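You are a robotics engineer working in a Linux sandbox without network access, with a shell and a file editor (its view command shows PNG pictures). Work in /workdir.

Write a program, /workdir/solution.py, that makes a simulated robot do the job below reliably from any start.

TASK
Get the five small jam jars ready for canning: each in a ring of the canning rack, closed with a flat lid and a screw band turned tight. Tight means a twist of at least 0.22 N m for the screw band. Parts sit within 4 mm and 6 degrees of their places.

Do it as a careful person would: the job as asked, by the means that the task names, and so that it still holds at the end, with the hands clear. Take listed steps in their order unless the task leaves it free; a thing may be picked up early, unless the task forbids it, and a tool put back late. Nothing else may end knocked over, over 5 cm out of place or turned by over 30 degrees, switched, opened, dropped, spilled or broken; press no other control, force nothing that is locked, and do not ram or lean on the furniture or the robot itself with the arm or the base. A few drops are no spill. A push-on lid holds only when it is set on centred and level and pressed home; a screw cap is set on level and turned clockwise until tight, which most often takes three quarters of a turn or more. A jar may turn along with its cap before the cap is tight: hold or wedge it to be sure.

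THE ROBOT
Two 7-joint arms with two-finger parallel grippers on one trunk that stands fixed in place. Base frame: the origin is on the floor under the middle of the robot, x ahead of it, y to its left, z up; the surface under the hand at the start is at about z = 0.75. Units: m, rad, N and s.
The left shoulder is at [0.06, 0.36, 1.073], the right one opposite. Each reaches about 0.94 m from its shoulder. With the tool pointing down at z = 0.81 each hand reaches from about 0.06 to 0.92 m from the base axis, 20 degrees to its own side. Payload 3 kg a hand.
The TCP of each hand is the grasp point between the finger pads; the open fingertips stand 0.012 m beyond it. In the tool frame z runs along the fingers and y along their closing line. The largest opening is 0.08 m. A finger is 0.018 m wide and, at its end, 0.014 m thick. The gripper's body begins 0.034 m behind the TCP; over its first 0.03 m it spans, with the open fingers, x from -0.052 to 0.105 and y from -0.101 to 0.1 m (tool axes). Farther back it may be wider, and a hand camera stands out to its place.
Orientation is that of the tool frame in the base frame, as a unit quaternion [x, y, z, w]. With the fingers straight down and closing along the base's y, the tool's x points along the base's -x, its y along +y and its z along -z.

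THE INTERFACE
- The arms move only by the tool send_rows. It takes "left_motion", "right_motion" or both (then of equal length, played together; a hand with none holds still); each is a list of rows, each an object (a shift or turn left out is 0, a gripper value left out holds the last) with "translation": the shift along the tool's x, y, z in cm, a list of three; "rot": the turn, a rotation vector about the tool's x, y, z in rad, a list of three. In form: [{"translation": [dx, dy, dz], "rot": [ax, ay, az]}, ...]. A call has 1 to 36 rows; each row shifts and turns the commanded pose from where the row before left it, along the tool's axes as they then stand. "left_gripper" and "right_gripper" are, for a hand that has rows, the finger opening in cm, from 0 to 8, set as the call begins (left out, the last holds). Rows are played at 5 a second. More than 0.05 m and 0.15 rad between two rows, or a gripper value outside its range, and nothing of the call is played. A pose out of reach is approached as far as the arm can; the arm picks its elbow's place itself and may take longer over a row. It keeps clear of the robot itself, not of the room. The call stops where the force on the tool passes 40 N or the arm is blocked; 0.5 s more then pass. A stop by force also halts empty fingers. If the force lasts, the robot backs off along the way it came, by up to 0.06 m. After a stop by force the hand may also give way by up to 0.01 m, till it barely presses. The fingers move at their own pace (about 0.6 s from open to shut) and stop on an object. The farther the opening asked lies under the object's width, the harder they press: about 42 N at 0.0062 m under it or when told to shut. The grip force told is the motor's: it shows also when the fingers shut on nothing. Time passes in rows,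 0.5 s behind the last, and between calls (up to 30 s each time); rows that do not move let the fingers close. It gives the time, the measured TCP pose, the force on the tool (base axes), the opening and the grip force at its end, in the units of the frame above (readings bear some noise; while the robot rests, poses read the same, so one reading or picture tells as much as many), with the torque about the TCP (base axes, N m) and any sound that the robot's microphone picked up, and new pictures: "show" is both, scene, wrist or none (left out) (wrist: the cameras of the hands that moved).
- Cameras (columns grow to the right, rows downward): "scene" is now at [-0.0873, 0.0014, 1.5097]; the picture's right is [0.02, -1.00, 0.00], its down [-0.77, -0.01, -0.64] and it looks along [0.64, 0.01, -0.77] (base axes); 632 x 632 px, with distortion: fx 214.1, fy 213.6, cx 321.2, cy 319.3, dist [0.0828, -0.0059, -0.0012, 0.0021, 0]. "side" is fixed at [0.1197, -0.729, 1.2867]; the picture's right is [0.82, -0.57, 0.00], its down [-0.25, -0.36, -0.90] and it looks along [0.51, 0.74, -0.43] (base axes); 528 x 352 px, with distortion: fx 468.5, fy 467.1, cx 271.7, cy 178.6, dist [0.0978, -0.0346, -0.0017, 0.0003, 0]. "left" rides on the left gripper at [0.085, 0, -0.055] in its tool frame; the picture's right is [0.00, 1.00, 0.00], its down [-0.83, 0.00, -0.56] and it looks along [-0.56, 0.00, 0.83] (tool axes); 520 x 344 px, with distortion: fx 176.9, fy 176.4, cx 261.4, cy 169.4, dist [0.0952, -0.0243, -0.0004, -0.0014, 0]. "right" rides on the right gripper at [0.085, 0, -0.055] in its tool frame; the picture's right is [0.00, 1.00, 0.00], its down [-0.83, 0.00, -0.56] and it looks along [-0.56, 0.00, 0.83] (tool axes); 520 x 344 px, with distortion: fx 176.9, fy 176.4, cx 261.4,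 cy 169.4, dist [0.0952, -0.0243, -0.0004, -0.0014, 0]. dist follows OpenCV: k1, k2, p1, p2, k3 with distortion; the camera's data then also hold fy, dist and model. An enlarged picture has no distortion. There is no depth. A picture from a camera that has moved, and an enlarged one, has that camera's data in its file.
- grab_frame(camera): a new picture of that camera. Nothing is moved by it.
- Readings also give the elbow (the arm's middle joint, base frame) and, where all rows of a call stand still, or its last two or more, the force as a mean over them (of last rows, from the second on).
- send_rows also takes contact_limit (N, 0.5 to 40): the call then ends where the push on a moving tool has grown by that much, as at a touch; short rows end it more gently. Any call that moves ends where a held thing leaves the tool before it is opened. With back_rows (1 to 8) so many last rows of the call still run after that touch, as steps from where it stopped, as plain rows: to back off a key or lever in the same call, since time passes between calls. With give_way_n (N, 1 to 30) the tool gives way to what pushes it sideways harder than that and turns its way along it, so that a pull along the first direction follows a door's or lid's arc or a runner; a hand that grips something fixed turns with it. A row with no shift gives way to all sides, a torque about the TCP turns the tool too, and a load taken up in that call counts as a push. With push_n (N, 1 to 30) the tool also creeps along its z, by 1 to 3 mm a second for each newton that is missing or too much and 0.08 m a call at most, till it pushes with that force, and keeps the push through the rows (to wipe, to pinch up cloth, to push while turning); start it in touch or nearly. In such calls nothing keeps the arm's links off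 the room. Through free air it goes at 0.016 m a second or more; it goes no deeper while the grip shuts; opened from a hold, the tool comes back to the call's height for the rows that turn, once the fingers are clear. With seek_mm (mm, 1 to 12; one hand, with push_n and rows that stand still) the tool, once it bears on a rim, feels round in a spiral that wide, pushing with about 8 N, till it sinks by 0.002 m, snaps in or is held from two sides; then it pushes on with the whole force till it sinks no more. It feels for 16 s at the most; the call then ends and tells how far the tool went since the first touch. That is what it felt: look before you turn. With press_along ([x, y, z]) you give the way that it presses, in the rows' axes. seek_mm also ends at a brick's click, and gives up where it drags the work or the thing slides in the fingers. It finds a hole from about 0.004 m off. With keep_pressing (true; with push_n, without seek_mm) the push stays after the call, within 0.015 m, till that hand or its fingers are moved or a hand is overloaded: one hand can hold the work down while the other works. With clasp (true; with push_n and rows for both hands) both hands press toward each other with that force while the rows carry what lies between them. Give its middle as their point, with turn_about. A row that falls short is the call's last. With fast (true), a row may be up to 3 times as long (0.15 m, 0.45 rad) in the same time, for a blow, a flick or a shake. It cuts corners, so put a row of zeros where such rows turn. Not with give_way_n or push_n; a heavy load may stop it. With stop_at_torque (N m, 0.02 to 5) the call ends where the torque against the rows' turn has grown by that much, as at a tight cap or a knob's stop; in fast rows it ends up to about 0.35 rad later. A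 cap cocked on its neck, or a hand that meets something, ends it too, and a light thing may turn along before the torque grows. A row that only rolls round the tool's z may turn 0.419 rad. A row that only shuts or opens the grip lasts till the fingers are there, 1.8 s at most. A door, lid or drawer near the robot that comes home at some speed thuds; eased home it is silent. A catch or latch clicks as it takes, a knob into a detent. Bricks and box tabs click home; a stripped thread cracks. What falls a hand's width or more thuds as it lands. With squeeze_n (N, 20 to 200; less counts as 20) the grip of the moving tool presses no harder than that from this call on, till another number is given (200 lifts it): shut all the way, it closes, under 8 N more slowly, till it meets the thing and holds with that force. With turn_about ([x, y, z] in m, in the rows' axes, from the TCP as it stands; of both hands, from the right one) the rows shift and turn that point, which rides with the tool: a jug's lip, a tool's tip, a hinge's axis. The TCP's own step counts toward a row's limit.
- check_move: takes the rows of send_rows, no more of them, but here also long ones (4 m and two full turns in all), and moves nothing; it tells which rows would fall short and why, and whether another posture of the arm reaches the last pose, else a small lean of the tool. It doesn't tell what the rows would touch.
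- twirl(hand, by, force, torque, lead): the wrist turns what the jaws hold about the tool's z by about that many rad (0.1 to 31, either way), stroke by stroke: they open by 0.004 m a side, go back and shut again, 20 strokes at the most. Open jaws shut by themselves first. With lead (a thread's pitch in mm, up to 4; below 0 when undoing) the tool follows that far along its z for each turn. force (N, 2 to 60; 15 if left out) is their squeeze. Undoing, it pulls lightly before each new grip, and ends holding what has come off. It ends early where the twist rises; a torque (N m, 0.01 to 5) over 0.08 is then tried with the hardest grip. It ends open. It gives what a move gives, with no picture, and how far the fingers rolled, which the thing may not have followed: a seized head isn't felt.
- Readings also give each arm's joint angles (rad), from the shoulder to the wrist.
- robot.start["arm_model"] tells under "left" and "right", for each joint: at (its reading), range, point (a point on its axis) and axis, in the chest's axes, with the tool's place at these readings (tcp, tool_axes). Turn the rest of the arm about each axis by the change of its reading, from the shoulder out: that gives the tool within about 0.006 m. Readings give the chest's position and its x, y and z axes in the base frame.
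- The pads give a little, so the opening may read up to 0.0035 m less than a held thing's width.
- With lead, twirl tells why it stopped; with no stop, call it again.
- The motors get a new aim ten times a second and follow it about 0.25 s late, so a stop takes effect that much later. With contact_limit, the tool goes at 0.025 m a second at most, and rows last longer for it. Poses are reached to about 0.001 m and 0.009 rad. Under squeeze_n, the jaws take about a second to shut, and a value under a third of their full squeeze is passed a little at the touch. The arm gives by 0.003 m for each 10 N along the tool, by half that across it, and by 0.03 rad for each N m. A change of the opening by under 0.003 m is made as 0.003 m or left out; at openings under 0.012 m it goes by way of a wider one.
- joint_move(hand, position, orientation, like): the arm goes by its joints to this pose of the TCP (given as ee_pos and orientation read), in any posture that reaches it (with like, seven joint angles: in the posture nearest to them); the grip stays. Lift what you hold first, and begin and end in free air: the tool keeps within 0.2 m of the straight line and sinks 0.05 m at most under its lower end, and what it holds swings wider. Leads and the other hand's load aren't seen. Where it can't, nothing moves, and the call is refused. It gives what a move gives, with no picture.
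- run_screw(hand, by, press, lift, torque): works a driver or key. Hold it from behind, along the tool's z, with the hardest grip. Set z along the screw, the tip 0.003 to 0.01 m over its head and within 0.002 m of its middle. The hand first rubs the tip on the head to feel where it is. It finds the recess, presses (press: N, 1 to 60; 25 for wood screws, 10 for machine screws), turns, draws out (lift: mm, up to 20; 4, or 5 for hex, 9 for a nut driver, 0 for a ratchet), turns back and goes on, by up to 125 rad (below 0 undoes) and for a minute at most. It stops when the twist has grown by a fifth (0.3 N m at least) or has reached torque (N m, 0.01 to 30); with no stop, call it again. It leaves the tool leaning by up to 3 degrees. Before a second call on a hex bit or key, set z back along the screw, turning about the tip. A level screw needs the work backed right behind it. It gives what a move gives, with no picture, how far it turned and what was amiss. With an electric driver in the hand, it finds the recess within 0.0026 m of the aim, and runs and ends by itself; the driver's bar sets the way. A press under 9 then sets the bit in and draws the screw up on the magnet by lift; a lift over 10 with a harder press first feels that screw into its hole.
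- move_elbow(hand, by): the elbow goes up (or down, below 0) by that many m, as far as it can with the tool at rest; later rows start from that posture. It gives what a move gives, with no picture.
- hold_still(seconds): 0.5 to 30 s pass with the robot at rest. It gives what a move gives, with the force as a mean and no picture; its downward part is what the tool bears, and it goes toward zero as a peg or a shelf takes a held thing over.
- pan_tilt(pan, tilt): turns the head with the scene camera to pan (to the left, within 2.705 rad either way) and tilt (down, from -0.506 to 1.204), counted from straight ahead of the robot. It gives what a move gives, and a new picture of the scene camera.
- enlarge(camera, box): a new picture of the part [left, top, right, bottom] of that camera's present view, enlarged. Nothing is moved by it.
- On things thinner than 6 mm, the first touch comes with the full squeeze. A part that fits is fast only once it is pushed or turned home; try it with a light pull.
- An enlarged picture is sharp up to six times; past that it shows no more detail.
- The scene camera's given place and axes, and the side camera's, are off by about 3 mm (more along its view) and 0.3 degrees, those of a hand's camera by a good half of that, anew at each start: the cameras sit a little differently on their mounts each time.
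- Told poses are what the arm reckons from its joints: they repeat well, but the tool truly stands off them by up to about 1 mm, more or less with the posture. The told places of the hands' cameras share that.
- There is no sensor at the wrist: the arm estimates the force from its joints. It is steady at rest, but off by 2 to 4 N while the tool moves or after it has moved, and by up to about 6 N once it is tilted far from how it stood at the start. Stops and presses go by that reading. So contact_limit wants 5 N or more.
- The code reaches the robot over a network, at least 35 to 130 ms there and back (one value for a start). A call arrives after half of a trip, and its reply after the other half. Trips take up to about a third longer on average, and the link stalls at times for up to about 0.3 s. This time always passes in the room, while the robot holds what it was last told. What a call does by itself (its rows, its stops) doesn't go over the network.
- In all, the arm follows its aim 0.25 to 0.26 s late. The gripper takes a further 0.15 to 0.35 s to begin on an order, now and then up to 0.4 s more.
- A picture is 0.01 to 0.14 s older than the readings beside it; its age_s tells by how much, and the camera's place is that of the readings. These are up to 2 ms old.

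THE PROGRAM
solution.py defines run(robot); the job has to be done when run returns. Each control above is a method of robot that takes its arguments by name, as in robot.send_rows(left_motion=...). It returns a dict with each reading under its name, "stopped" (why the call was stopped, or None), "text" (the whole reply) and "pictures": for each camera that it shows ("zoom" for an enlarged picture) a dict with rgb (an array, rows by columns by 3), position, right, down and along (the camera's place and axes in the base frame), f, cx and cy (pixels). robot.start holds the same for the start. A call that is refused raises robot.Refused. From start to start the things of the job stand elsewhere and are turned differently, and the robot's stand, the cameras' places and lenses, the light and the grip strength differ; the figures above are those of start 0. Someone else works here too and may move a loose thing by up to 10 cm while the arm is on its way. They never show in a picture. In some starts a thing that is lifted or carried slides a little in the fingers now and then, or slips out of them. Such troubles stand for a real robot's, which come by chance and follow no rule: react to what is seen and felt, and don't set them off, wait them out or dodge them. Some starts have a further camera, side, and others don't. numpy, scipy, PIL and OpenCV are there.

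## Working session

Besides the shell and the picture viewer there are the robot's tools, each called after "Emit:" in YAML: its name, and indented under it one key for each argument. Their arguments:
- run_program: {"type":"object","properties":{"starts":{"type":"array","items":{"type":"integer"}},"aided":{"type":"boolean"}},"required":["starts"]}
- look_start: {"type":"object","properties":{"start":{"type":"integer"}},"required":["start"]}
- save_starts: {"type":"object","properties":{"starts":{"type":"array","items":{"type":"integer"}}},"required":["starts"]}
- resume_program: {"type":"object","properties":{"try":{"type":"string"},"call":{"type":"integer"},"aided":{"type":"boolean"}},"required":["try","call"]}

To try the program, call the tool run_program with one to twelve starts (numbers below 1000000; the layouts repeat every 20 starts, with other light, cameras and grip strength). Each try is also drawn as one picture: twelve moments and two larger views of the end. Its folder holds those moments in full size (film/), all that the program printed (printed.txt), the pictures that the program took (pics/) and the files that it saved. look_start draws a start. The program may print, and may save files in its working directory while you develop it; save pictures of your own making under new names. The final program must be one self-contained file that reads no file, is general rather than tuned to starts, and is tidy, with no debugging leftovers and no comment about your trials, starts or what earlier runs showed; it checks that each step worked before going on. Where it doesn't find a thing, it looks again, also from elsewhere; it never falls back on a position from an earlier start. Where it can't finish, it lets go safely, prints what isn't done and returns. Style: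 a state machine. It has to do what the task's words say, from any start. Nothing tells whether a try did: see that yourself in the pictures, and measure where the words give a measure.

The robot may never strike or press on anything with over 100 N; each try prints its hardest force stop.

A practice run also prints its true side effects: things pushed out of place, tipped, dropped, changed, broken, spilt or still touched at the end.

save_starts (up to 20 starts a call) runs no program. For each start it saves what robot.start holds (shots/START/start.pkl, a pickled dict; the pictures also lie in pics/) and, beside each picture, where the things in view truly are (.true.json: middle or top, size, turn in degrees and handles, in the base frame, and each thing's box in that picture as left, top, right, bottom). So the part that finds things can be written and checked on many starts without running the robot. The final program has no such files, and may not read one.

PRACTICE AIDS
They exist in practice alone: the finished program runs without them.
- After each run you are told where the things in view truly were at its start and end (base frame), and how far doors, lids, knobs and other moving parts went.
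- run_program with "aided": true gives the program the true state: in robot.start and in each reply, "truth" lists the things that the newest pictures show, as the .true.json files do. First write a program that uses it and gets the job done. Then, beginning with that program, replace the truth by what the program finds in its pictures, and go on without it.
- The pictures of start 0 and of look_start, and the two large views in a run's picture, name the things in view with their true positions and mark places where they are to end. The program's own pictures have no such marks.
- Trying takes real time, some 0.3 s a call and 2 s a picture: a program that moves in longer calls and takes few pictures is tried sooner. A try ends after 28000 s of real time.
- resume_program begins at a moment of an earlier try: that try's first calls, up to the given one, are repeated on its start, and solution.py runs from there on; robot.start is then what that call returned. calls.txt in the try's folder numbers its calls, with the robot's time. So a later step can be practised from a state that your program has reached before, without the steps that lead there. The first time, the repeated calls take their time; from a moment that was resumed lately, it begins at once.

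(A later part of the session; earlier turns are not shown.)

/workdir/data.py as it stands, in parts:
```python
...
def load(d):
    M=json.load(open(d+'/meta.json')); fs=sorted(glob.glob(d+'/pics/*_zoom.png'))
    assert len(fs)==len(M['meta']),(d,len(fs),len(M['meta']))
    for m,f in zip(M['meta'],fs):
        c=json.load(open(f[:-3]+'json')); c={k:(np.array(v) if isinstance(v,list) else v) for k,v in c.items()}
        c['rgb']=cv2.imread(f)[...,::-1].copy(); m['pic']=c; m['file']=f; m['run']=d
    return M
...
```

```bash
cd /workdir && sed -n 320,605p src/f_job.py
```

```text
    def work_spot(self, hand):
        spots = [np.array([x, y, TABLE]) for x in (0.41, 0.38) for y in (-0.05, 0.0, -0.1, 0.05, -0.14, 0.09, -0.17)]
        room, points = self.room(), hand_points(MAX_OPENING)
        return max(spots, key=lambda s: min(self.work_room(s), room.clearance(self.resting(hand, s), points), 0.012))

    def free_spot(self):
        spots = [np.array([x, y, TABLE]) for x in (0.43, 0.38) for y in (0.08, -0.18, 0.15, 0.0, -0.1, -0.25)]
        return max(spots, key=lambda spot: min(self.elbow_room(spot), self.seen.off_board(spot) - 0.04, 0.015))

    def plan(self, hands, grip, pose, room, tilts=None, roll=None):
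        """The best way for one of these hands to hold a part in this pose."""
        if tilts is None:
            tilts = LYING_TILTS if pose.lies else GRIP_TILTS
        base, points = Pose(pose.p, swing(UP, pose.axis)), hand_points(grip.opening)
        otherwise = (0, -1.5, 1.5)[self.missed(pose.p) % 3]
        plans = []
        for hand, tilt, spin in itertools.product(hands, tilts, steps(72 if pose.lies else 36)):
            tool = base.then(grip_in_part(grip.grip_height, spin, tilt))
            stretch = max(hand.stretch(tool), hand.stretch(tool.moved(0.06 * UP)))
            if tool.axis[2] > -0.72 or stretch > MAX_STRETCH or abs(hand.roll(tool)) > MAX_ROLL:
                continue
            gap = min(room.clearance(Pose(tool.point(back), tool.R), points) for back in (0, -0.03))
            usual = hand.sign * 45 * DEG + otherwise if roll is None else roll
            second_grip = tilt < -1 or (hand is self.left and grip in (LID, BAND))
            cost = (max(0, 0.012 - gap) * 150 + max(0, 0.003 - gap) * 600 + max(0, stretch - EASY_STRETCH) * 30
                    + 0.4 * bool(tilt) + abs(tilt) + 1.5 * second_grip + 0.1 * abs(hand.roll(tool) - usual) + 0.5 * stretch)
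            if gap > OVERLAP:
                plans.append(Plan(hand, grip, tool, tilt, cost))
        if not plans:
            self.misses.append(pose.p)
            raise Trouble(f"no hand gets at the {grip.name}")
        return min(plans, key=lambda plan: plan.cost)

    # ------------------------------------------------------------ moving

    def travel(self, hand, goal, opening=None):
        """Brings an empty hand to the goal, over the top of everything."""
        if points_down(goal) and points_down(hand.pose) and (hand.parked or hand.wound_up):
            self.swing_over(hand, goal)
        start, points = hand.pose, hand_points(MAX_OPENING)
        ends = [pose.moved(max(0, OVER_ALL - pose.p[2] - (points @ pose.R[2]).min()) * UP) for pose in (start, goal)]
        if norm((goal.p - start.p)[:2]) < 0.03 and norm(turn_between(start.R, goal.R)) < 0.3:
            ends = []
        hand.move(*(end for end, pose in zip(ends, (start, goal)) if end.p[2] > pose.p[2] + 0.002), goal, opening=opening)

    def swing_over(self, hand, goal):
        start, over = (hand.within_reach(pose.moved(max(0, SWING_HEIGHT - pose.p[2]) * UP)) for pose in (hand.pose, goal))
        if hand.pose.p[2] < SWING_HEIGHT - 0.005:
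            hand.send(hand.rows([hand.pose.moved(max(0, OVER_ALL + FINGERTIP - hand.pose.p[2]) * UP), start]))
        if hand.pose.p[2] < OVER_ALL:
            raise Trouble(f"the {hand.side} hand does not come up")
        try:
            hand.swing_to(over)
        except self.robot.Refused:
            hand.move(over)

    def park(self, hand):
        if not hand.parked:
            if not points_down(hand.pose):
                self.travel(hand, hand.home)
            self.swing_over(hand, hand.home)

    def make_way_for(self, hand):
        self.park(self.right if hand is self.left else self.left)

    def carry(self, hand, goal):
        """Brings a load to the goal as low as the things on the way allow."""
        start, room = hand.pose, self.room()
        points = np.vstack([hand_points(hand.opening), hand.load.points()])
        enough = np.clip(min(room.clearance(pose, points) for pose in (start, goal)) - 0.001, 0.005, 0.012)
        lane = [None] + [np.array([0.42, y, 0]) for y in (start.p[1], goal.p[1])]
        ways = []
        for rise, via in itertools.product(np.arange(0, 0.16, 0.015), lane):
            z = max(start.p[2], goal.p[2]) + rise
            stops = [Pose(at_height(pose.p, z), pose.R) for pose in (start, goal)]
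            if via is not None:
                straight = hand.way(*stops)
                stops.insert(1, Pose(at_height(via, z), straight[len(straight) // 2].R))
            poses = [pose for a, b in zip(stops, stops[1:]) for pose in hand.way(a, b, step=0.02)]
            if max(hand.stretch(pose) for pose in poses) < MAX_STRETCH + 0.004:
                ways.append((min(room.clearance(pose, points) for pose in poses), stops))
                if ways[-1][0] > enough:
                    break
        gap, stops = max(ways, key=lambda way: way[0], default=(-1, []))
        if gap < OVERLAP:
            raise Trouble(f"there is no free way for the {hand.load.grip.name}")
        hand.move(*stops, goal, step=0.03)

    def holding_at(self, hand, p, R=None):
        """The hand's pose that stands its load upright at p, with the least turn from R or from where it is."""
        held = Pose(p, (hand.pose.R if R is None else R) @ hand.load.in_hand.R)
        return held.upright().then(hand.load.in_hand.inverse())

    def resting(self, hand, spot):
        """The hand's pose at which its load rests on this spot."""
        tilt = hand.load.tilt
        if tilt > 45 * DEG:
            return self.holding_at(hand, spot, turn(hand.sign * 90 * DEG * UP) @ turn(tilt * EYE[1]) @ DOWN)
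        if tilt < -45 * DEG:
            return Pose(spot + JAR_RADIUS * UP, turn(-hand.sign * 45 * DEG * UP) @ turn((tilt + np.pi / 2) * EYE[1]) @ DOWN)
        roll = np.clip(hand.roll(hand.pose), -2, 2)
        if abs(tilt) > 5 * DEG:   # the fingers lean toward the shoulder, which keeps the wrist bent
            roll = hand.sign * (45 if tilt > 0 else -115) * DEG
        return self.holding_at(hand, spot, turn((hand.middle_yaw(spot) + roll) * UP) @ turn(tilt * EYE[1]) @ DOWN)

    # ------------------------------------------------------------ looking

    def look_at(self, hand, p, margin):
        """A picture of a wide place, from as steeply above it as the arm reaches."""
        self.make_way_for(hand)
        outward = turn(bearing(p - hand.shoulder) * UP)
        R = outward @ DOWN
        self.travel(hand, hand.within_reach(Pose(p + outward @ [-0.115, 0, 0.28] - R @ hand.camera.p, R)), MAX_OPENING)
        return hand.look([p, p + 0.04 * UP], margin)

    def approach(self, hands, thing, grip=None, tilts=None, roll=None):
        """Goes over the thing and looks, until it shows where a hand is about to take it."""
        room = self.room(thing)
        plan = self.plan(hands, grip or thing.part, thing.pose, room, tilts, roll)
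        for _ in range(4):
            hand = self.back_from(plan)
            seen = find(hand.look([thing.pose.p, thing.pose.point(thing.part.height)], 0.06), thing)
            other = any_near(seen.middle, self.seen.racked, 0.015) or grip and (seen.part != thing.part or seen.pose.lies)
            if seen.pose.quality < SEEN or other:
                self.misses.append(thing.middle)
                raise Trouble(f"the {thing.part.name} is not where it was")
            thing.part, thing.pose = seen.part, seen.pose if seen.pose.tilt > 5 * DEG else on_its_floor(seen)
            if thing.pose.lies:
                plan = self.plan(hands, thing.part, thing.pose, room)
                self.back_from(plan)
                return plan
            how = FLAT_LID if thing.part == LID and thing.pose.p[2] < BOARD + 0.008 else grip or thing.part
            before, plan = plan, self.plan([hand], how, thing.pose, room, tilts, hand.roll(plan.pose))
            if norm(plan.pose.p - before.pose.p) < 0.015 and norm(turn_between(plan.pose.R, before.pose.R)) < 12 * DEG:
                return plan
        self.misses.append(thing.middle)
        raise Trouble(f"the {thing.part.name} does not show the same twice")

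    def back_from(self, plan):
        """Brings the plan's hand to where it looks at the part from; not straight above it, where it shows only glare."""
        back = LOOK_BACK + max(0.0, plan.grip.height - plan.grip.grip_height)
        aside = 50 * DEG * np.sign(plan.hand.roll(plan.pose)) if 12 * DEG < plan.tilt < 45 * DEG else 0.0
        self.make_way_for(plan.hand)
        self.travel(plan.hand, Pose(plan.pose.point(-back), plan.pose.R @ turn(aside * UP)), plan.grip.opening)
        return plan.hand

    def note_jar(self, seen):
        if seen.quality < SEEN:
            self.misses.append(self.jar.middle)
            raise Trouble("the jar is not where it stood")
        self.jar.pose = Pose(at_height(seen.p, TABLE), EYE)

    def see_jar(self, hand, roll):
        self.travel(hand, hand.upright(self.jar.pose.point(JAR_HEIGHT + 0.05), roll), MAX_OPENING)
        jar = find_standing_jar(hand.look(self.jar.pose.point(JAR_HEIGHT), 0.05), self.jar)
        self.note_jar(jar.pose)
        self.jar.part = jar.part
        return jar.pose

    def calibrate(self, hand):
        """Finds how far the hand's camera sits off its told place, from two opposite views of the jar."""
        self.make_way_for(hand)
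        if hand.camera_error is not None:
            return
        (p0, R0), (p1, R1) = ((self.see_jar(hand, roll * hand.sign).p, hand.pose.R) for roll in (-90 * DEG, 90 * DEG))
        if norm(p0 - p1) > 0.014:
            raise Trouble("the jar has moved between two looks")
        self.jar.pose = Pose(at_height((p0 + p1) / 2, TABLE), EYE)
        hand.camera_error = (R0.T @ (p0 - self.jar.pose.p) + R1.T @ (p1 - self.jar.pose.p)) / 2

    def measure_load(self, hand, view, outline, trusted=0.0):
        """Measures how the load sits between the fingers.  A fit below the trusted quality only confirms it."""
        seen = find_near(view, outline, hand.pose.then(hand.load.in_hand), rises=(0.002, 0.0, -0.002, -0.005))
        if seen.quality < FAINTLY_SEEN:
            raise Trouble(f"the {hand.load.grip.name} has moved in the fingers")
        if seen.quality > trusted:
            hand.load.in_hand = hand.pose.inverse().then(seen)

    def hover(self, hand, outline, roll):
        """Holds the load over the jar and measures both in one picture."""
        top = self.jar.pose.point(JAR_HEIGHT)
        self.carry(hand, hand.upright(top + (0.05 + hand.load.grip.grip_height) * UP, roll))
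        view = hand.look([hand.pose.point(0.005), top], 0.036)
        self.measure_load(hand, view, outline)
        self.note_jar(find_neck(view, self.jar))

    def see_band(self, hand, roll):
        """Looks at the band on the jar from above."""
        goal = hand.upright(self.jar.pose.point(CLOSED_HEIGHT + 0.035), roll)
        if norm(hand.pose.p - goal.p) < 0.06:
            hand.move(Pose(goal.p, hand.pose.R), opening=BAND.opening)
            hand.spin(roll - hand.roll(hand.pose))
        self.travel(hand, goal, BAND.opening)
        view = hand.look(self.jar.pose.point(JAR_HEIGHT), 0.05)
        band = find_near(view, band_top, self.jar.pose.moved(BAND_SEAT * UP), 0.015, (0.0, 0.005))
        band = stood_up(band, BAND_HEIGHT / 2)
        self.note_jar(band)
        return band

    def see_rack(self, hand):
        middle = at_height(self.seen.rack.p, BOARD)
        guesses = [Pose(middle, turn(a * DEG * UP) @ self.seen.rack.R) for a in (-2, 0, 2)]
        rack = self.look_at(hand, middle, 0.125).locate(rack_plate, guesses, 0.02, SWIVELLED)
        if rack.quality < SEEN - 0.03 * len(self.seen.racked):
            raise Trouble("the rack is not where it was")
        return rack

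    # ------------------------------------------------------------ taking and putting

    def close_on(self, hand, grip, thing, tool):
        """Comes down along the tool and shuts the fingers on the thing."""
        above = Pose(tool.point(-FINGERTIP - 0.01 - max(0.0, grip.height - grip.grip_height)), tool.R)
        hand.move(above, opening=grip.opening, step=0.03)
        hand.settle(above, 0.0015)
        if hand.feel(tool, 0.003, step=0.005) > 0.003:
            self.misses.append(thing.middle)
            raise Trouble(f"the fingers met something at the {grip.name}")
        hand.settle(tool, 0.001)
        hand.grip(0)
        if not hand.holds(grip):
            self.misses.append(thing.middle)
            raise Trouble(f"the fingers did not shut on the {grip.name}")
        hand.load = Load(thing, grip, hand.pose.inverse().then(thing.pose), hand.pose)
        hand.load.in_hand.p[1] = 0.0

    def take(self, plan, thing):
        hand = plan.hand
        self.close_on(hand, plan.grip, thing, plan.pose)
        self.seen.things = [other for other in self.seen.things if other is not thing]
        hand.move(hand.pose.moved(0.025 * UP), step=0.015)

    def set_down(self, hand, spot):
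        """Puts the load on this spot of the table.  A jar held from the side is turned upright on the way."""
        load, goal = hand.load, self.resting(hand, spot)
        if load.tilt > 45 * DEG:
            self.carry(hand, Pose(spot + 0.1 * UP, DOWN))
            hand.move(Pose(hand.pose.p, goal.R), goal.moved(0.02 * UP), step=0.025)
        else:
            self.carry(hand, goal.moved(0.02 * UP))
        load.refuge = goal
        hand.feel(goal.moved(-0.006 * UP), 0.009, 6, 0.003)
        self.release(hand)
        load.thing.pose, load.thing.stands = Pose(spot, EYE), load.tilt > -45 * DEG
        self.seen.things.append(load.thing)
        hand.move(Pose(hand.pose.point(-0.05), hand.pose.R))

    def release(self, hand):
        opening, hand.load = hand.load.grip.opening, None
        hand.grip(opening)

    # ------------------------------------------------------------ screwing

    def stroke(self, hand, angle):
        """Turns the held band clockwise about its own axis, pressing it on, and lets go."""
        held, count = hand.load.in_hand, int(angle / 0.135) + 1
        rows = [{"rot": (-held.axis * angle / count).tolist()}] * count
        hand.send(rows, push_n=SCREW_PUSH, turn_about=held.point(BAND_HEIGHT / 2).tolist())
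        hand.send([{"translation": [0, 0, -100 * GIVE * SCREW_PUSH]}])
        self.release(hand)

    def twist(self, top, side):
        """Turns the band in small steps against the other hand, until that hand bears the twist."""
        def torque():
            self.readings.update(self.robot.hold_still(seconds=0.5))
            return -side.reading("torque")[2]

        start = top.pose
        for _ in range(4):
            free = torque()
            side.grip(0)
            if not side.holds(OPEN_JAR):
                raise Trouble("the left hand does not hold the jar")
            for _ in range(22):
                top.spin(-2.5 * DEG)
                loaded = torque()
                if loaded - free > TWIST:
                    break
            side.grip(MAX_OPENING)
            if loaded - max(free, torque()) > 0.9 * TWIST:
                return True
            top.move(start)
        return False


def run(robot):
    Job(robot).run()
```

```bash
cd /workdir && cat src/e_hand.py
```

```text
# ---------------------------------------------------------------- the hands

DOWN = np.diag([-1.0, 1.0, -1.0])
FINGERTIP = 0.012
MAX_OPENING = 0.08
MAX_STRETCH = 0.71      # from the shoulder to the wrist
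EASY_STRETCH = 0.68
MAX_ROLL = 135 * DEG    # of the last joint, from the middle of its range
GIVE = 0.0003           # m for each N along the tool


class Trouble(Exception):
    """A step did not work out.  The job goes on from a new survey."""


def hand_points(opening):
    """Points on the outside of the fingers, the gripper's body, its camera and the wrist."""
    product = itertools.product
    fingers = [(x, side * (opening / 2 + out), z) for x, side in product((-0.01, 0.01), (-1, 1))
               for out, z in ((0, FINGERTIP), (0.014, FINGERTIP), (0.021, -0.01), (0.027, -0.03))]
    body = product((-0.032, 0, 0.032), np.linspace(-0.101, 0.101, 9), (-0.034, -0.09))
    back = product((-0.052,), (-0.04, 0, 0.04), (-0.04, -0.064))
    camera = product((0.06, 0.085, 0.105), (-0.02, 0.02), (-0.034, -0.075))
    wrist = [circle(radius, z, 12)[:, :3] for radius, z in ((0.055, -0.13), (0.06, -0.17), (0.075, -0.22))]
    return np.vstack([fingers, list(body), list(back), list(camera)] + wrist)


def points_down(tool):
    return tool.axis[2] < -0.7


def grip_in_part(height, spin, tilt):
    """The tool in a round part's frame.  A tilt above 0 raises the camera."""
    return Pose(height * UP, turn(spin * UP) @ turn(tilt * EYE[1]) @ DOWN)


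class Hand:
    """One arm with its gripper and camera."""

    def __init__(self, robot, side, readings):
        self.robot, self.side, self.readings = robot, side, readings
        self.sign = 1 if side == "left" else -1
        self.shoulder = np.array([0.06, self.sign * 0.36, 1.073])
        self.home = Pose(np.array([0.32, self.sign * 0.58, 1.0]), DOWN)
        picture = robot.start["pictures"][side]
        self.lens = {key: picture[key] for key in ("f", "cx", "cy")}
        self.picture_size = np.array(picture["rgb"].shape[1::-1])
        axes = np.transpose([picture["right"], picture["down"], picture["along"]])
        self.camera = self.pose.inverse().then(Pose(np.array(picture["position"]), axes))
        self.camera_error = self.load = None

    def reading(self, name):
        return self.readings[f"{self.side}_{name}"]

    @property
    def pose(self):
        return Pose(np.array(self.reading("ee_pos")), Rotation.from_quat(self.reading("orientation")).as_matrix())

    @property
    def opening(self):
        return self.reading("gripper_width")

    @property
    def loaded(self):
        """Whether shut fingers still have a part between them."""
        return self.opening > 0.04

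    @property
    def parked(self):
        return norm(self.pose.p - self.home.p) < 0.02

    @property
    def wound_up(self):
        """Turns of the tool carry the elbow or the wrist round to the side, where the arm reaches less."""
        joints = self.reading("joint angles")
        return abs(joints[2]) > 0.8 or abs(joints[4]) > 1.2

    def middle_yaw(self, p):
        return bearing(p - self.shoulder) - self.sign * 45 * DEG

    def roll(self, pose):
        """How far the last joint stands from the middle of its range, counter-clockwise from above."""
        yaw = bearing(-(swing(pose.axis, -UP) @ pose.R)[:, 0])
        return (yaw - self.middle_yaw(pose.p) + np.pi) % (2 * np.pi) - np.pi

    def upright(self, p, roll):
        return Pose(p, turn((self.middle_yaw(p) + roll) * UP) @ DOWN)

    def stretch(self, pose):
        arm = pose.point(-0.207) - self.shoulder
        along = arm @ pose.axis
        return np.hypot(along, norm(arm - along * pose.axis) - 0.088)

    def within_reach(self, pose):
        """The pose, drawn toward the shoulder as far as needed."""
        while self.stretch(pose) > EASY_STRETCH:
            pose = pose.moved(0.01 * unit(self.shoulder - pose.point(-0.207)))
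        return pose

    def way(self, start, goal, step=0.045, turn_step=0.135):
        """Poses along a straight line.  A tool that points down turns the way that its last joint allows."""
        shift, whole = goal.p - start.p, turn_between(start.R, goal.R)
        steep = not (points_down(start) and points_down(goal))
        yaws = [self.middle_yaw(pose.p) + self.roll(pose) for pose in (start, goal)]
        angle = norm(whole) if steep else abs(yaws[1] - yaws[0]) + np.arccos(np.clip(start.axis @ goal.axis, -1, 1))

        def turned(share):
            if steep:
                return start.R @ turn(share * whole)
            axis = unit(start.axis + share * (goal.axis - start.axis))
            return swing(-UP, axis) @ turn((yaws[0] + share * (yaws[1] - yaws[0])) * UP) @ DOWN

        count = int(max(norm(shift) / step, angle / turn_step)) + 1
        shares = (np.arange(count) + 0.5) / count if count > 1 else []
        return [Pose(start.p + share * shift, turned(share)) for share in [*shares, 1.0]]

    def rows(self, goals, **pace):
        poses = [self.pose]
        for goal in goals:
            poses += self.way(poses[-1], goal, **pace)
        return [{"translation": (100 * a.R.T @ (b.p - a.p)).tolist(), "rot": turn_between(a.R, b.R).tolist()}
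                for a, b in zip(poses, poses[1:])]

    def send(self, rows, opening=None, **options):
        """Plays rows and tells why they were stopped, if they were.  A load has to stay in the fingers."""
        if opening is not None:
            options[f"{self.side}_gripper"] = 100 * min(opening, MAX_OPENING)
        for first in range(0, len(rows), 36):
            self.readings.update(self.robot.send_rows(**{f"{self.side}_motion": rows[first:first + 36]}, **options))
            if self.readings["stopped"]:
                break
        stopped = self.readings["stopped"]
        if self.load is not None and (not self.loaded or "left the tool" in (stopped or "")):
            lost, self.load = self.load, None
            raise Trouble(f"the {lost.grip.name} has slipped out")
        return stopped

    def move(self, *goals, opening=None, **pace):
        stopped = self.send(self.rows(goals, **pace), opening)
        if stopped or norm(self.pose.p - goals[-1].p) > 0.012 or norm(turn_between(self.pose.R, goals[-1].R)) > 5 * DEG:
            raise Trouble(f"the {self.side} hand did not get through: {stopped}")

    def settle(self, goal, tolerance=0.0007):
        for _ in range(3):
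            if norm(self.pose.p - goal.p) < tolerance and norm(turn_between(self.pose.R, goal.R)) < 0.6 * DEG:
                return
            self.move(goal)

    def feel(self, goal, slack, force=7, step=0.004):
        """Goes to the goal slowly and gives the way that is left.  A touch farther off than the slack is tried again."""
        for _ in range(3):
            before = self.pose.p
            stopped = self.send(self.rows([goal], step=step), contact_limit=force)
            if not stopped or norm(self.pose.p - goal.p) < slack or norm(self.pose.p - before) < 0.002:
                break
        return norm(self.pose.p - goal.p)

    def spin(self, angle, step=0.4):
        """Turns the tool about its own axis, counter-clockwise from above."""
        count = int(abs(angle) / step) + 1
        self.send([{"rot": [0, 0, -angle / count]}] * count)

    def grip(self, opening):
        self.send([{}], opening)

    def holds(self, part):
        return abs(self.opening - part.width) < 0.0035

    def swing_to(self, pose):
        """Goes to a pose in free air by the joints, into the posture with the elbow on top."""
        arm = pose.p - self.shoulder
        out = norm(arm[:2]) - 0.5
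        like = [-self.sign * bearing(arm), 3.2 * out, 0, 2.3 - 3.5 * out, 0, 1, self.sign * self.roll(pose) - np.pi / 4]
        self.readings.update(self.robot.joint_move(hand=self.side, position=pose.p.tolist(), like=[float(q) for q in like],
                                                   orientation=Rotation.from_matrix(pose.R).as_quat().tolist()))
        if self.readings["stopped"]:
            raise Trouble(f"the {self.side} arm was stopped: {self.readings['stopped']}")

    def look(self, points, margin):
        """An enlarged picture that holds these points, each with this margin around it."""
        camera = self.pose.then(self.camera)
        d = (np.atleast_2d(points) - camera.p) @ camera.R
        slope, half = d[:, :2] / d[:, 2:], margin * norm(d)[:, None] / d[:, 2:] ** 2
        low, high = self.lens["f"] * (slope - half).min(axis=0), self.lens["f"] * (slope + half).max(axis=0)
        size = self.picture_size * np.clip(max((high - low) / self.picture_size), 0.2, 1)
        corner = np.clip([self.lens["cx"], self.lens["cy"]] + (low + high - size) / 2, 0, self.picture_size - size)
        box = [int(v) for v in (*corner, *(corner + size))]
        picture = self.robot.enlarge(camera=self.side, box=box)["pictures"]["zoom"]
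        return View(picture, 0.0 if self.camera_error is None else -self.pose.R @ self.camera_error)


# ---------------------------------------------------------------- room for the hands

class Room:
    """The things on the table as upright cylinders."""

    def __init__(self, survey, apart_from=None):
        self.survey = survey
        cylinders = [(*survey.rack.p[:2], RACK_RADIUS, BOARD + RING_TOP)]
        cylinders += [(*p[:2], JAR_RADIUS, p[2] + CLOSED_HEIGHT) for p in survey.racked]
        cylinders += [(*p[:2], 0.036, LID_STAND) for p in survey.lid_stands
                      if apart_from is None or not any_near(apart_from.middle, [p], 0.03)]
        cylinders += [(*thing.middle[:2], *thing.bounds()) for thing in survey.things if thing is not apart_from]
        self.x, self.y, self.radius, self.top = np.transpose(cylinders)

    def clearance(self, pose, points):
        """The least gap from these points of the tool to anything.

        Sideways gaps count less, as the survey knows places less well than heights; gaps to
        the table count more, as fingertips have to come close to it.
        """
        points = points @ pose.R.T + pose.p
        beside = np.hypot(points[:, :1] - self.x, points[:, 1:2] - self.y) - self.radius - 0.006
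        board = np.maximum(self.survey.off_board(points) - 0.006, 4 * (points[:, 2] - BOARD))
        return min(np.maximum(beside, 2 * (points[:, 2:] - self.top)).min(), board.min(), 4 * (points[:, 2].min() - TABLE))
```

```bash
cd /workdir && cat src/c_survey.py; cat ov.py; cat tj2.py; cat tk1.py; cat tr2.py
```

```text
# ---------------------------------------------------------------- the survey of the table

def stitch(pictures):
    """One picture from overlapping enlargements of the head camera."""
    focus, size, middle = 1000.0, (1600, 600), (800.0, 270.0)
    total = count = 0
    for picture in pictures:
        k = focus / picture["f"]
        warp = np.array([[k, 0, middle[0] - k * picture["cx"]], [0, k, middle[1] - k * picture["cy"]]])
        inside = np.pad(np.ones(np.subtract(picture["rgb"].shape[:2], 4), np.float32), 2)
        weight = blur(cv2.warpAffine(inside, warp, size), 2)[..., None] ** 4 + 1e-9
        total += weight * cv2.warpAffine(picture["rgb"].astype(np.float32), warp, size, borderMode=cv2.BORDER_REPLICATE)
        count += weight
    return dict(pictures[0], rgb=total / count, f=focus, cx=middle[0], cy=middle[1])


def ring_places(rack):
    return [at_height(rack.p + rack.R @ middle, BOARD + RACK_FLOOR) for middle in around(RING_CIRCLE)]


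def any_near(p, places, distance):
    return any(norm((p - place)[:2]) < distance for place in places)


class Survey:
    """Where the things lie, to about a centimetre, from pictures with about a pixel to the millimetre."""

    XS, YS = np.arange(0.33, 0.97, 0.003), np.arange(-0.72, 0.75, 0.003)

    def __init__(self, view, earlier=None):
        self.view = view
        self.table_ends = self.find_table_ends()
        self.read_colours(self.ground(TABLE)[abs(self.YS) < 0.35][:, self.XS < 0.48])
        self.board, self.board_half = self.find_board()
        self.rack = self.find_rack(earlier and earlier.rack)
        self.racked = self.filled_rings(self.rack)
        self.lid_stands = earlier and earlier.lid_stands
        self.things = []
        self.find_things()
        self.lid_stands = self.lid_stands or [lid.pose.p for lid in self.all(LID)]

    def add(self, view):
        """Takes in what another picture shows besides the things that are known."""
        self.view = view
        ground = self.ground(TABLE).reshape(-1, 3)
        pixels = view.project(ground)
        ground = ground[((pixels > 0) & (pixels < view.hue.shape[::-1])).all(axis=1)]
        self.read_colours(ground[None, np.argsort(-self.off_board(ground))[:3000]])
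        self.find_things()

    def all(self, *parts):
        return [thing for thing in self.things if thing.part in parts]

    def ground(self, z):
        return np.stack(np.meshgrid(self.XS, self.YS, [z]), axis=-1)[:, :, 0]

    def from_above(self, points):
        return np.log(self.view.sample(self.view.rgb, self.view.project(points)) + 6)

    def find_table_ends(self):
        flat = self.from_above(self.ground(TABLE))
        change = cv2.dilate(norm(flat[4:] - flat[:-4]), np.ones((5, 1)))
        ends = self.YS[2:-2][np.percentile(change, 35, axis=1) > 0.2]
        return max(ends[ends < -0.3], default=self.YS[0]), min(ends[ends > 0.3], default=self.YS[-1])

    def read_colours(self, bare):
        """Marks the table in the picture, and the parts' colours as they differ from these bare points of it."""
        view = self.view
        hue, warmth, green = (image - np.median(view.sample(image, view.project(bare)))
                              for image in (view.hue, view.warmth, view.green))
        self.jam, self.gold, self.steel = ramp(hue, 0.15, 0.5), ramp(-hue, 0.45, 0.85), ramp(-warmth, 0.15, 0.55)
        self.dark = np.maximum(self.jam, ramp(-green, 0.3, 0.7))
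        x, y, _ = view.on_plane(np.dstack(np.indices(hue.shape)[::-1]), TABLE).transpose(2, 0, 1)
        on_table = (x > 0.28) & (x < 1.04) & (y > self.table_ends[0] - 0.01) & (y < self.table_ends[1] + 0.01)
        behind_arms = (x < 0.38) & (abs(y) > 0.4)
        self.unexplained = (on_table & ~behind_arms).astype(np.float32)

    def find_board(self):
        """The light rectangle on the table, as its pose and its half sides."""
        def sides(profile, places):
            rise = profile[4:] - profile[:-4]
            strength = np.triu(rise[:, None] - rise, 50)
            return places[2:-2][list(np.unravel_index(strength.argmax(), strength.shape))], strength.max()

        tries = []
        for angle in np.arange(-8, 8.5) * DEG:
            R = turn(angle * UP)
            points = self.ground(BOARD) @ R.T
            green = self.from_above(points)[..., 1]
            xs, sharpness = sides(np.median(green[abs(self.YS) < 0.3], axis=0), self.XS)
            across = (self.XS > xs[0]) & (self.XS < xs[1])
            if across.any():
                on_table = self.view.sample(self.unexplained, self.view.project(points[:, across])).min(axis=1) > 0
                on_table &= np.roll(on_table, 12) & np.roll(on_table, -12)
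                ys, _ = sides(np.percentile(green[on_table][:, across], 75, axis=1), self.YS[on_table])
                tries.append((sharpness, Pose(R @ [xs.mean(), ys.mean(), 0], R), np.array([np.ptp(xs), np.ptp(ys)]) / 2))
        return max(tries, key=lambda t: t[0], default=(0, Pose(np.zeros(3), EYE), np.zeros(2)))[1:]

    def off_board(self, points):
        """The distance from the board's rim, below 0 on the board."""
        d = abs((points - self.board.p) @ self.board.R)[..., :2] - self.board_half
        return norm(np.maximum(d, 0)) + np.minimum(d.max(axis=-1), 0)

    def floor(self, p):
        return BOARD if self.off_board(p) < 0 else TABLE

    def without(self, mask, base, radius, height):
        rim = np.vstack([circle(radius, z, 24, base)[:, :3] for z in (0, height)])
        pixels = np.clip(self.view.project(rim), -9999, 9999).astype(np.int32)
        return cv2.fillConvexPoly(mask, cv2.convexHull(pixels), 0)

    def explain(self, thing):
        """Takes the thing's picture out of the further search."""
        if thing.stands:
            self.without(self.unexplained, thing.pose.p, thing.part.radius + 0.006, thing.part.height + 0.004)
        else:
            self.without(self.unexplained, thing.middle - 0.025 * UP, 0.048, 0.05)

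    def blobs(self, colour, sigma, least, most=12):
        """The middles of the unexplained patches of this colour, the strongest first."""
        left = np.ones_like(colour)
        for _ in range(most):
            _, peak, _, pixel = cv2.minMaxLoc(blur(colour * left * self.unexplained, sigma))
            if peak < least:
                return
            yield np.array(pixel, float)
            cv2.circle(left, pixel, 2 * sigma, 0, -1)

    def share(self, colour, curve):
        return self.view.sample(colour, self.view.project(curve[:, :3])).mean()

    def seen_at(self, pixel, height):
        """The point that shows at this pixel, so high over the table or the board."""
        floor = self.floor(self.view.on_plane(pixel, BOARD + height))
        return self.view.on_plane(pixel, floor + height)

    def find_rack(self, known):
        """Jars hide much of the rack, so those that stand in its rings speak for a fit too."""
        def score(rack):
            return rack.quality + 0.05 * len(self.filled_rings(rack))

        fits = []
        if known is not None:
            fits = self.view.fits(rack_plate, [Pose(at_height(known.p, BOARD), known.R)], 0.02, SWIVELLED, keep=1)
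            if score(fits[0]) > 0.35:
                return fits[0]
        pixel = cv2.minMaxLoc(blur((self.steel - cv2.blur(self.steel, (351, 351))) * self.unexplained, 40))[3]
        middle = self.view.search(lambda eye: circle(RACK_RADIUS, RACK_FLOOR),
                                  Pose(self.view.on_plane(np.array(pixel), BOARD), EYE), 0.08).p
        guesses = [Pose(middle, turn(a * UP)) for a in steps(12, 2 * np.pi / JARS)]
        return max(fits + self.view.fits(rack_plate, guesses, 0.008, SWIVELLED, keep=12), key=score)

    def filled_rings(self, rack):
        return [place for place in ring_places(rack) if self.holds_closed_jar(place + (rack.p[2] - BOARD) * UP)]

    def wall_share(self, colour, jar, heights):
        wall = np.vstack([circle(JAR_RADIUS, z, 24) for z in heights])
        outward = facing(wall, self.view.eye - jar.p)
        return self.share(colour, wall[outward >= min(0.3, outward.max()), :3] + jar.p)

    def shows_closed(self, jar):
        return (jar.quality > 0.18 and self.share(self.steel, circle(0.011, CLOSED_HEIGHT, 12, jar.p)) > 0.4
                and self.wall_share(self.gold, jar, [0.07]) > 0.2 and self.wall_share(self.dark, jar, [0.055]) > 0.4)

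    def shows_lidded(self, jar):
        return (jar.quality > 0.36 and self.share(self.steel, circle(0.016, CLOSED_HEIGHT, 16, jar.p)) > 0.75
                and self.wall_share(self.dark * self.unexplained, jar, [0.008, 0.045, 0.054]) > 0.4)

    def holds_closed_jar(self, place):
        jar = self.view.locate(closed_top, [Pose(place, EYE)], 0.005, LEVEL)
        return self.shows_closed(jar) and norm(jar.p - place) < 0.011

    def find_things(self):
        for thing in [Thing(CLOSED_JAR, Pose(place, EYE)) for place in self.racked] + self.things:
            self.explain(thing)
        for thing in itertools.chain(self.closed_jars(), self.open_jars(), self.lidded_jars(),
                                     self.fallen_jars(), self.bands(), self.lids()):
            self.explain(thing)
            self.things.append(thing)

    def closed_jars(self):
        for pixel in self.blobs(self.gold, 14, 0.12):
            guess = Pose(self.seen_at(pixel, 0.072) - 0.072 * UP, EYE)
            jar = self.view.locate(closed_top, [guess], 0.027, LEVEL)
            if self.shows_closed(jar):
                yield Thing(CLOSED_JAR, jar)

    def open_jars(self):
        for pixel in self.blobs(self.jam, 12, 0.22):
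            guesses = centred(self.seen_at(pixel, 0.055) - 0.018 * UP, JAR_HEIGHT, spun([EYE], 4))
            jar = self.view.locate(jar_mouth, guesses, 0.03, LEVEL, keep=2)
            if jar.quality > 0.33 and self.share(self.jam * self.unexplained, circle(0.012, 0.0675, 12, jar.p)) > 0.6:
                yield Thing(OPEN_JAR, jar)

    def steel_discs(self):
        """The middles of the lids in the picture, other than on the rack."""
        off_rack = self.steel * self.without(np.ones_like(self.steel), self.rack.p, RACK_RADIUS + 0.005, RING_TOP)
        for pixel in self.blobs(off_rack - cv2.blur(off_rack * self.unexplained, (121, 121)), 10, 0.25):
            guesses = [Pose(self.view.on_plane(pixel, z), EYE) for z in (LID_STAND, TABLE)]
            lid = self.view.locate(lambda eye: circle(LID_RADIUS, LID_HEIGHT), guesses, 0.015, FLAT)
            if lid.quality > 0.22:
                yield self.view.project(lid.point(LID_HEIGHT)), lid.quality

    def lidded_jars(self):
        for pixel, quality in self.steel_discs():
            jar = Pose(self.seen_at(pixel, LIDDED_JAR.height) - LIDDED_JAR.height * UP, EYE, quality)
            if self.shows_lidded(jar):
                yield Thing(LIDDED_JAR, jar)

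    def fallen_jars(self):
        rows, columns = np.indices(self.jam.shape)
        for pixel in self.blobs(self.jam, 12, 0.22):
            for _ in range(3):
                weight = self.jam * self.unexplained * (np.hypot(columns - pixel[0], rows - pixel[1]) < 48)
                pixel = np.array([np.sum(weight * columns), np.sum(weight * rows)]) / weight.sum()
            middle = self.seen_at(pixel, 0.035)
            if norm((middle - self.rack.p)[:2]) < RACK_RADIUS + 0.02:
                middle = self.seen_at(pixel, 0.05)
            yield Thing(OPEN_JAR, Pose(middle - JAR_HEIGHT / 2 * UP, EYE), stands=False)

    def bands(self):
        for pixel in self.blobs(self.gold, 14, 0.12):
            middle = self.seen_at(pixel, BAND_HEIGHT / 2)
            band = self.view.locate(band_top, centred(middle, BAND_HEIGHT, [EYE] + LEANS), 0.027,
                                    (0.1, 0.1, 0.001, 0.2, 0.2, 1e-6))
            if band.quality > 0.22:
                yield Thing(BAND, band)

    def lids(self):
        for pixel, quality in self.steel_discs():
            top = self.view.on_plane(pixel, LID_STAND + LID_HEIGHT)
            if self.lid_stands and not any_near(top, self.lid_stands, 0.015):
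                top = self.view.on_plane(pixel, BOARD + LID_HEIGHT)
            yield Thing(LID, Pose(top - LID_HEIGHT * UP, EYE, quality))
from svs import *
import pickle
def fits(d): return pickle.load(open(d+'/fits.pkl','rb'))
def viewof(d,f):
    p=zoom(d,f['pic']); return View(p,f['eye']-p['position'])
def overlay(v,items,scale=2,crop=None):
    im=cv2.resize(np.clip(v.rgb*1.3,0,255).astype(np.uint8),None,fx=scale,fy=scale,interpolation=cv2.INTER_CUBIC)
    allp=[]
    for outline,pose,col in items:
        px=v.curves(outline,pose)[1]; allp.append(px)
        for q in px: cv2.circle(im,tuple(int(round((c+0.5)*scale*4-2)) for c in q),3,col,-1,cv2.LINE_AA,2)
    if crop:
        c=(np.vstack(allp).mean(0)*scale).astype(int); x0=int(np.clip(c[0]-crop,0,max(0,im.shape[1]-2*crop))); y0=int(np.clip(c[1]-crop,0,max(0,im.shape[0]-2*crop))); im=im[y0:y0+2*crop,x0:x0+2*crop]
    return im
# regression of find() / find_standing_jar() / kind_shown on recorded close views
from ov import *
import glob,time,multiprocessing as mp
cv2.setNumThreads(1)
def one(a):
    d,f=a; T=f['truth']; P=Pose(*f['res'])
    jars=[t for t in T if 'jar' in t['name']]
    j=min(jars,key=lambda t:norm((np.array(t['centre'])-P.p)[:2])); c=np.array(j['centre'])
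    if norm((c-P.point(0.037))[:2])>0.04: return
    near=lambda n:any(n in t['name'] and norm(np.array(t['centre'])-c)<0.048 for t in T)
    kind=CLOSED_JAR if near('band') else LIDDED_JAR if near('lid') else OPEN_JAR
    v=viewof(d,f); t0=time.time()
    th=Thing(OPEN_JAR,Pose(c-(0.037 if j["tilt"]<45 else 0.028)*UP+[0.006,-0.005,0],EYE))
    out=[]
    for fn in (find,find_standing_jar)[:2 if j['tilt']<3 and c[2]<0.79 else 1]:
        s=fn(v,th); e=s.pose.point(0.037)-c if s.pose.tilt>5*DEG else stood_up(s.pose,0.075).point(0.037)-c
        out.append((fn.__name__,d[5:],f['pic'],kind.name,s.part.name,round(s.pose.quality,2),(e*1000).round(1),round(s.pose.tilt/DEG),j['tilt'],round(time.time()-t0,1)))
    return out
if __name__=='__main__':
    A=[]
    for d in sorted(sum((glob.glob('runs/'+p) for p in sys.argv[1:]),[])):
        try: F=fits(d)
        except: continue
        done=set(); L=open(d+'/printed.txt').read().split('\n'); st=None; ok=set()
        for l in L:
            if l.startswith('=='): st=l.split()[1]
            if l.startswith('  fit pic') and st in('fetch_jar',): ok.add(int(l.split()[1][3:]))
        for f in F:
            if f['name'] in ('jar_mouth','lidded_top','closed_top','jar_neck') and f['pic'] not in done and f['pic'] in ok and f['truth']:
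                done.add(f['pic']); A.append((d,f))
    R=[r for o in mp.Pool().map(one,A,1) if o for r in o]
    for r in R:
        if r[3]!=r[4] or r[5]<0.36 or norm(r[6][:2])>6 or abs(r[6][2])>8 or abs(r[7]-r[8])>6: print(*r)
    print(len(R),'mean time',np.mean([r[-1] for r in R]))
from ov import *
import multiprocessing as mp
cv2.setNumThreads(1)
def one(o):
    p=zoom(o['d'],o['pic']); v=View(p,o['eye']-p['position']); base=o['c']-0.037*UP
    jar=Thing(OPEN_JAR,Pose(base+[0.004,-0.003,0],EYE)); r={}
    for part,outline,g,fr in standing_attempts(jar,base[2],TILTED):
        f=v.locate(outline,g,0.012,fr,keep=6); r[outline.__name__]=f
    J={'O':r['jar_mouth'],'L':r['lidded_top'],'C':r['closed_top']}[o['kind']]
    col=lambda im,*c:v.sample(im,v.project(np.vstack(c)[:,:3]@J.R.T+J.p))
    eye=J.R.T@(v.eye-J.p)
    band=[near_side(circle(0.027,BAND_SEAT+BAND_HEIGHT/2,24),eye)]
    if unit(eye-CLOSED_HEIGHT*UP)[2]>0.3 or len(band[0])==0: band.append(circle(0.0232,CLOSED_HEIGHT,24))
    m=[circle(x,JAR_HEIGHT,16) for x in (0.005,0.01,0.014)]
    return dict(o,q=[r[k].quality for k in('jar_mouth','lidded_top','closed_top')],hue=np.median(col(v.hue,*band)),red=np.percentile(col(v.redness,*m),85),mhue=np.median(col(v.hue,*m)),
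       warm=np.median(col(v.warmth,*m)),bwarm=np.median(col(v.warmth,*band)),err=norm(J.point(.037)-o['c']),gr=np.median(col(v.green,*m)))
if __name__=='__main__':
    O=[o for o in pickle.load(open('jarviews.pkl','rb')) if o['tilt']<3]
    R=mp.Pool().map(one,O,8); pickle.dump(R,open('tk1.pkl','wb'))
from ov import *
import glob
from multiprocessing import Pool
def one(d):
    try: F=fits(d)
    except Exception: return ''
    out=[]
    for f in F:
        if f['name']=='rack_plate':
            t=[t for t in f['truth'] if 'rack' in t['name']][0]; p,R,q=f['res']
            ang=lambda R:(bearing(R[:,0])/DEG-t['yaw']-90+36)%72-36
            v=viewof(d,f); G=Pose(*f['guess']); G.R=turn(2*DEG*UP)@G.R
            r=v.locate(rack_plate,[Pose(G.p,turn(a*DEG*UP)@G.R) for a in np.arange(-9,9.1,1.5)],0.02,SWIVELLED,keep=5)
            w=v.locate(rack_plate,[Pose(G.p+[0.03,0.04,0],turn(a*DEG*UP)@G.R) for a in (-2,0,2)],0.02,SWIVELLED,keep=3)
            out.append(f"g{ang(G.R):.0f} q{q:.2f} a{ang(R):.1f} > q{r.quality:.2f} a{ang(r.R):.1f} w{w.quality:.2f}")
    return ' | '.join([d[-3:]]+out)
with Pool(4) as P: print(*P.map(one,sorted(glob.glob(f'runs/{sys.argv[1]}_start*'))),sep='\n')
```

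```bash
cd /workdir && cat col2.py; cat pk.py; python3 - <<'E'
import pickle
O=pickle.load(open('jarviews.pkl','rb'))
L=[o for o in O if o['tilt']>45]
print(len(L))
for o in L: print(o['d'][5:],o['pic'],o['kind'],o['c'],o['tilt'],o['yaw'])
E
```

```text
# collect close views of jars with the true kind
from ov import *
import glob
out=[]
for d in sorted(glob.glob('runs/01[3-9]_start*')):
    try: F=fits(d)
    except Exception: continue
    seen=set(); n=0
    for f in F:
        if f['name'] in('jar_mouth','closed_top','lidded_top','jar_side','jar_neck','lid_top') and f.get('truth') and f['pic'] not in seen:
            g=Pose(*f['guess']); mid=g.point(0.037 if f['name']!='lid_top' else -0.035)
            J=[t for t in f['truth'] if 'jar' in t['name']]
            if not J: continue
            j=min(J,key=lambda t:norm(mid-t['centre'])); c=np.array(j['centre'])
            if norm(mid-c)>0.03 or c[2]>0.815 or (j['tilt']<5 and abs(c[2]-.803)<.002): continue
            near=lambda k:[t for t in f['truth'] if k in t['name'] and norm(np.array(t['centre'])-c)<0.043]
            kind='C' if near('band') else 'L' if near('lid') else 'O'
            held=[t for t in f['truth'] if 'jar' not in t['name'] and 'rack' not in t['name'] and t['centre'][2]>.85]
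            if held: continue
            seen.add(f['pic']); n+=1
            if n<=45: out.append(dict(d=d,pic=f['pic'],eye=f['eye'],kind=kind,c=c,tilt=j['tilt'],yaw=j['yaw'],guess=mid,name=f['name']))
pickle.dump(out,open('jarviews.pkl','wb'))
import collections; print(collections.Counter((o['kind'],min(2,int(o['tilt']>5)+int(o['tilt']>45))) for o in out), len({o['d'] for o in out}))
# pk.py RUN_START:PIC[:name] ... -> v/a.png with the best fit of each outline drawn
from ov import *
import functools
F=functools.cache(fits); ims=[]; scale=float(sys.argv[1]); cols=int(sys.argv[2])
for a in sys.argv[3:]:
    r,k=a.split(':')[:2]; d='runs/'+r.replace('_','_start'); k=int(k)
    try: fs=[f for f in F(d) if f['pic']==k and 'res' in f]
    except Exception: fs=[]
    if fs: 
        v=viewof(d,fs[0]); top=max(f['res'][2] for f in fs)
        ims.append(overlay(v,[(globals()[f['name']],Pose(*f['res']),(0,255,0)) for f in fs if f['res'][2]==top or a.endswith(':all')],scale))
    else: ims.append(cv2.resize(zoom(d,k)['rgb'],None,fx=scale,fy=scale))
data.grid(ims,cols)
73
013_start60 59 C [0.723 0.004 0.809] 57 -43.0
013_start60 63 C [0.553 0.41  0.789] 90 -72.0
013_start60 64 C [0.553 0.41  0.789] 90 -72.0
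013_start60 65 C [0.553 0.41  0.789] 90 -72.0
013_start60 66 C [0.553 0.41  0.789] 90 -72.0
013_start61 3 O [0.449 0.304 0.778] 90 87.0
013_start61 4 O [0.449 0.304 0.778] 90 87.0
013_start65 37 C [0.68  0.    0.803] 70 149.0
013_start65 41 C [0.781 0.009 0.809] 51 -118.0
013_start65 59 C [ 0.717 -0.079  0.808] 57 179.0
014_start62 64 O [0.616 0.552 0.777] 90 -178.0
014_start62 65 O [0.616 0.552 0.777] 90 -178.0
014_start62 83 O [0.745 0.56  0.777] 90 -7.0
014_start62 84 O [0.745 0.56  0.777] 90 -7.0
014_start62 85 O [0.745 0.56  0.777] 90 -7.0
014_start62 86 O [0.745 0.56  0.777] 90 -7.0
014_start62 90 O [0.745 0.56  0.777] 90 -7.0
014_start62 91 O [0.745 0.56  0.777] 90 -7.0
014_start62 92 O [0.745 0.56  0.777] 90 -7.0
014_start62 93 O [0.745 0.56  0.777] 90 -7.0
014_start70 3 O [ 0.443 -0.061  0.778] 90 -92.0
014_start70 4 O [ 0.443 -0.061  0.778] 90 -92.0
014_start72 116 C [ 0.781 -0.089  0.809] 54 28.0
014_start72 117 C [ 0.781 -0.089  0.809] 54 28.0
014_start79 79 O [0.71  0.591 0.777] 90 -176.0
014_start79 80 O [0.71  0.591 0.777] 90 -176.0
014_start79 86 O [0.71  0.591 0.777] 90 -176.0
014_start79 87 O [0.71  0.591 0.777] 90 -176.0
014_start79 93 O [0.71  0.591 0.777] 90 -176.0
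014_start79 94 O [0.71  0.591 0.777] 90 -176.0
016_start81 3 O [0.449 0.304 0.778] 90 87.0
017_start81 3 O [0.449 0.304 0.778] 90 87.0
017_start82 64 C [ 0.369 -0.172  0.777] 90 -42.0
017_start88 44 C [ 0.343 -0.118  0.777] 90 134.0
017_start88 49 C [ 0.343 -0.118  0.777] 90 134.0
018_start102 68 O [0.616 0.552 0.777] 90 -178.0
018_start102 73 O [ 0.397 -0.042  0.777] 90 46.0
018_start102 90 O [0.745 0.56  0.777] 90 -7.0
018_start102 95 O [0.745 0.56  0.777] 90 -7.0
018_start102 100 O [0.745 0.56  0.777] 90 -7.0
018_start102 118 O [0.745 0.56  0.777] 90 -7.0
018_start102 123 O [0.745 0.56  0.777] 90 -7.0
018_start106 3 O [0.45  0.145 0.777] 90 94.0
018_start113 3 O [0.458 0.389 0.777] 90 -91.0
019_start120 73 O [0.765 0.55  0.777] 90 177.0
019_start122 58 O [0.616 0.552 0.777] 90 -178.0
019_start122 62 O [ 0.399 -0.042  0.777] 90 45.0
019_start122 82 O [0.745 0.56  0.777] 90 -7.0
019_start126 3 O [0.45  0.144 0.777] 90 94.0
019_start126 4 O [ 0.41  -0.045  0.787] 180 -8.0
019_start126 8 O [ 0.41  -0.045  0.787] 180 -8.0
019_start126 9 O [ 0.41  -0.045  0.787] 180 -8.0
019_start126 10 O [ 0.415 -0.053  0.787] 180 4.0
019_start126 33 O [ 0.415 -0.053  0.787] 180 4.0
019_start126 34 O [ 0.415 -0.053  0.787] 180 4.0
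019_start126 35 O [ 0.413 -0.049  0.787] 180 5.0
019_start126 38 L [ 0.413 -0.049  0.787] 180 5.0
019_start126 45 L [ 0.413 -0.049  0.787] 180 5.0
019_start126 46 L [ 0.413 -0.049  0.787] 180 5.0
019_start126 52 L [ 0.413 -0.049  0.787] 180 5.0
019_start126 53 L [ 0.413 -0.049  0.787] 180 5.0
019_start126 59 L [ 0.413 -0.049  0.787] 180 5.0
019_start126 60 L [ 0.413 -0.049  0.787] 180 5.0
019_start126 65 L [ 0.413 -0.049  0.787] 180 5.0
019_start126 66 L [ 0.413 -0.049  0.787] 180 5.0
019_start126 72 L [ 0.413 -0.049  0.787] 180 5.0
019_start126 73 L [ 0.413 -0.049  0.787] 180 5.0
019_start129 3 O [0.445 0.354 0.777] 90 92.0
019_start133 3 O [0.458 0.389 0.777] 90 -91.0
019_start133 7 O [0.459 0.388 0.777] 90 -91.0
019_start135 80 O [0.757 0.562 0.777] 90 4.0
019_start136 63 C [0.472 0.079 0.777] 90 118.0
019_start139 71 O [0.71  0.591 0.777] 90 -176.0
```

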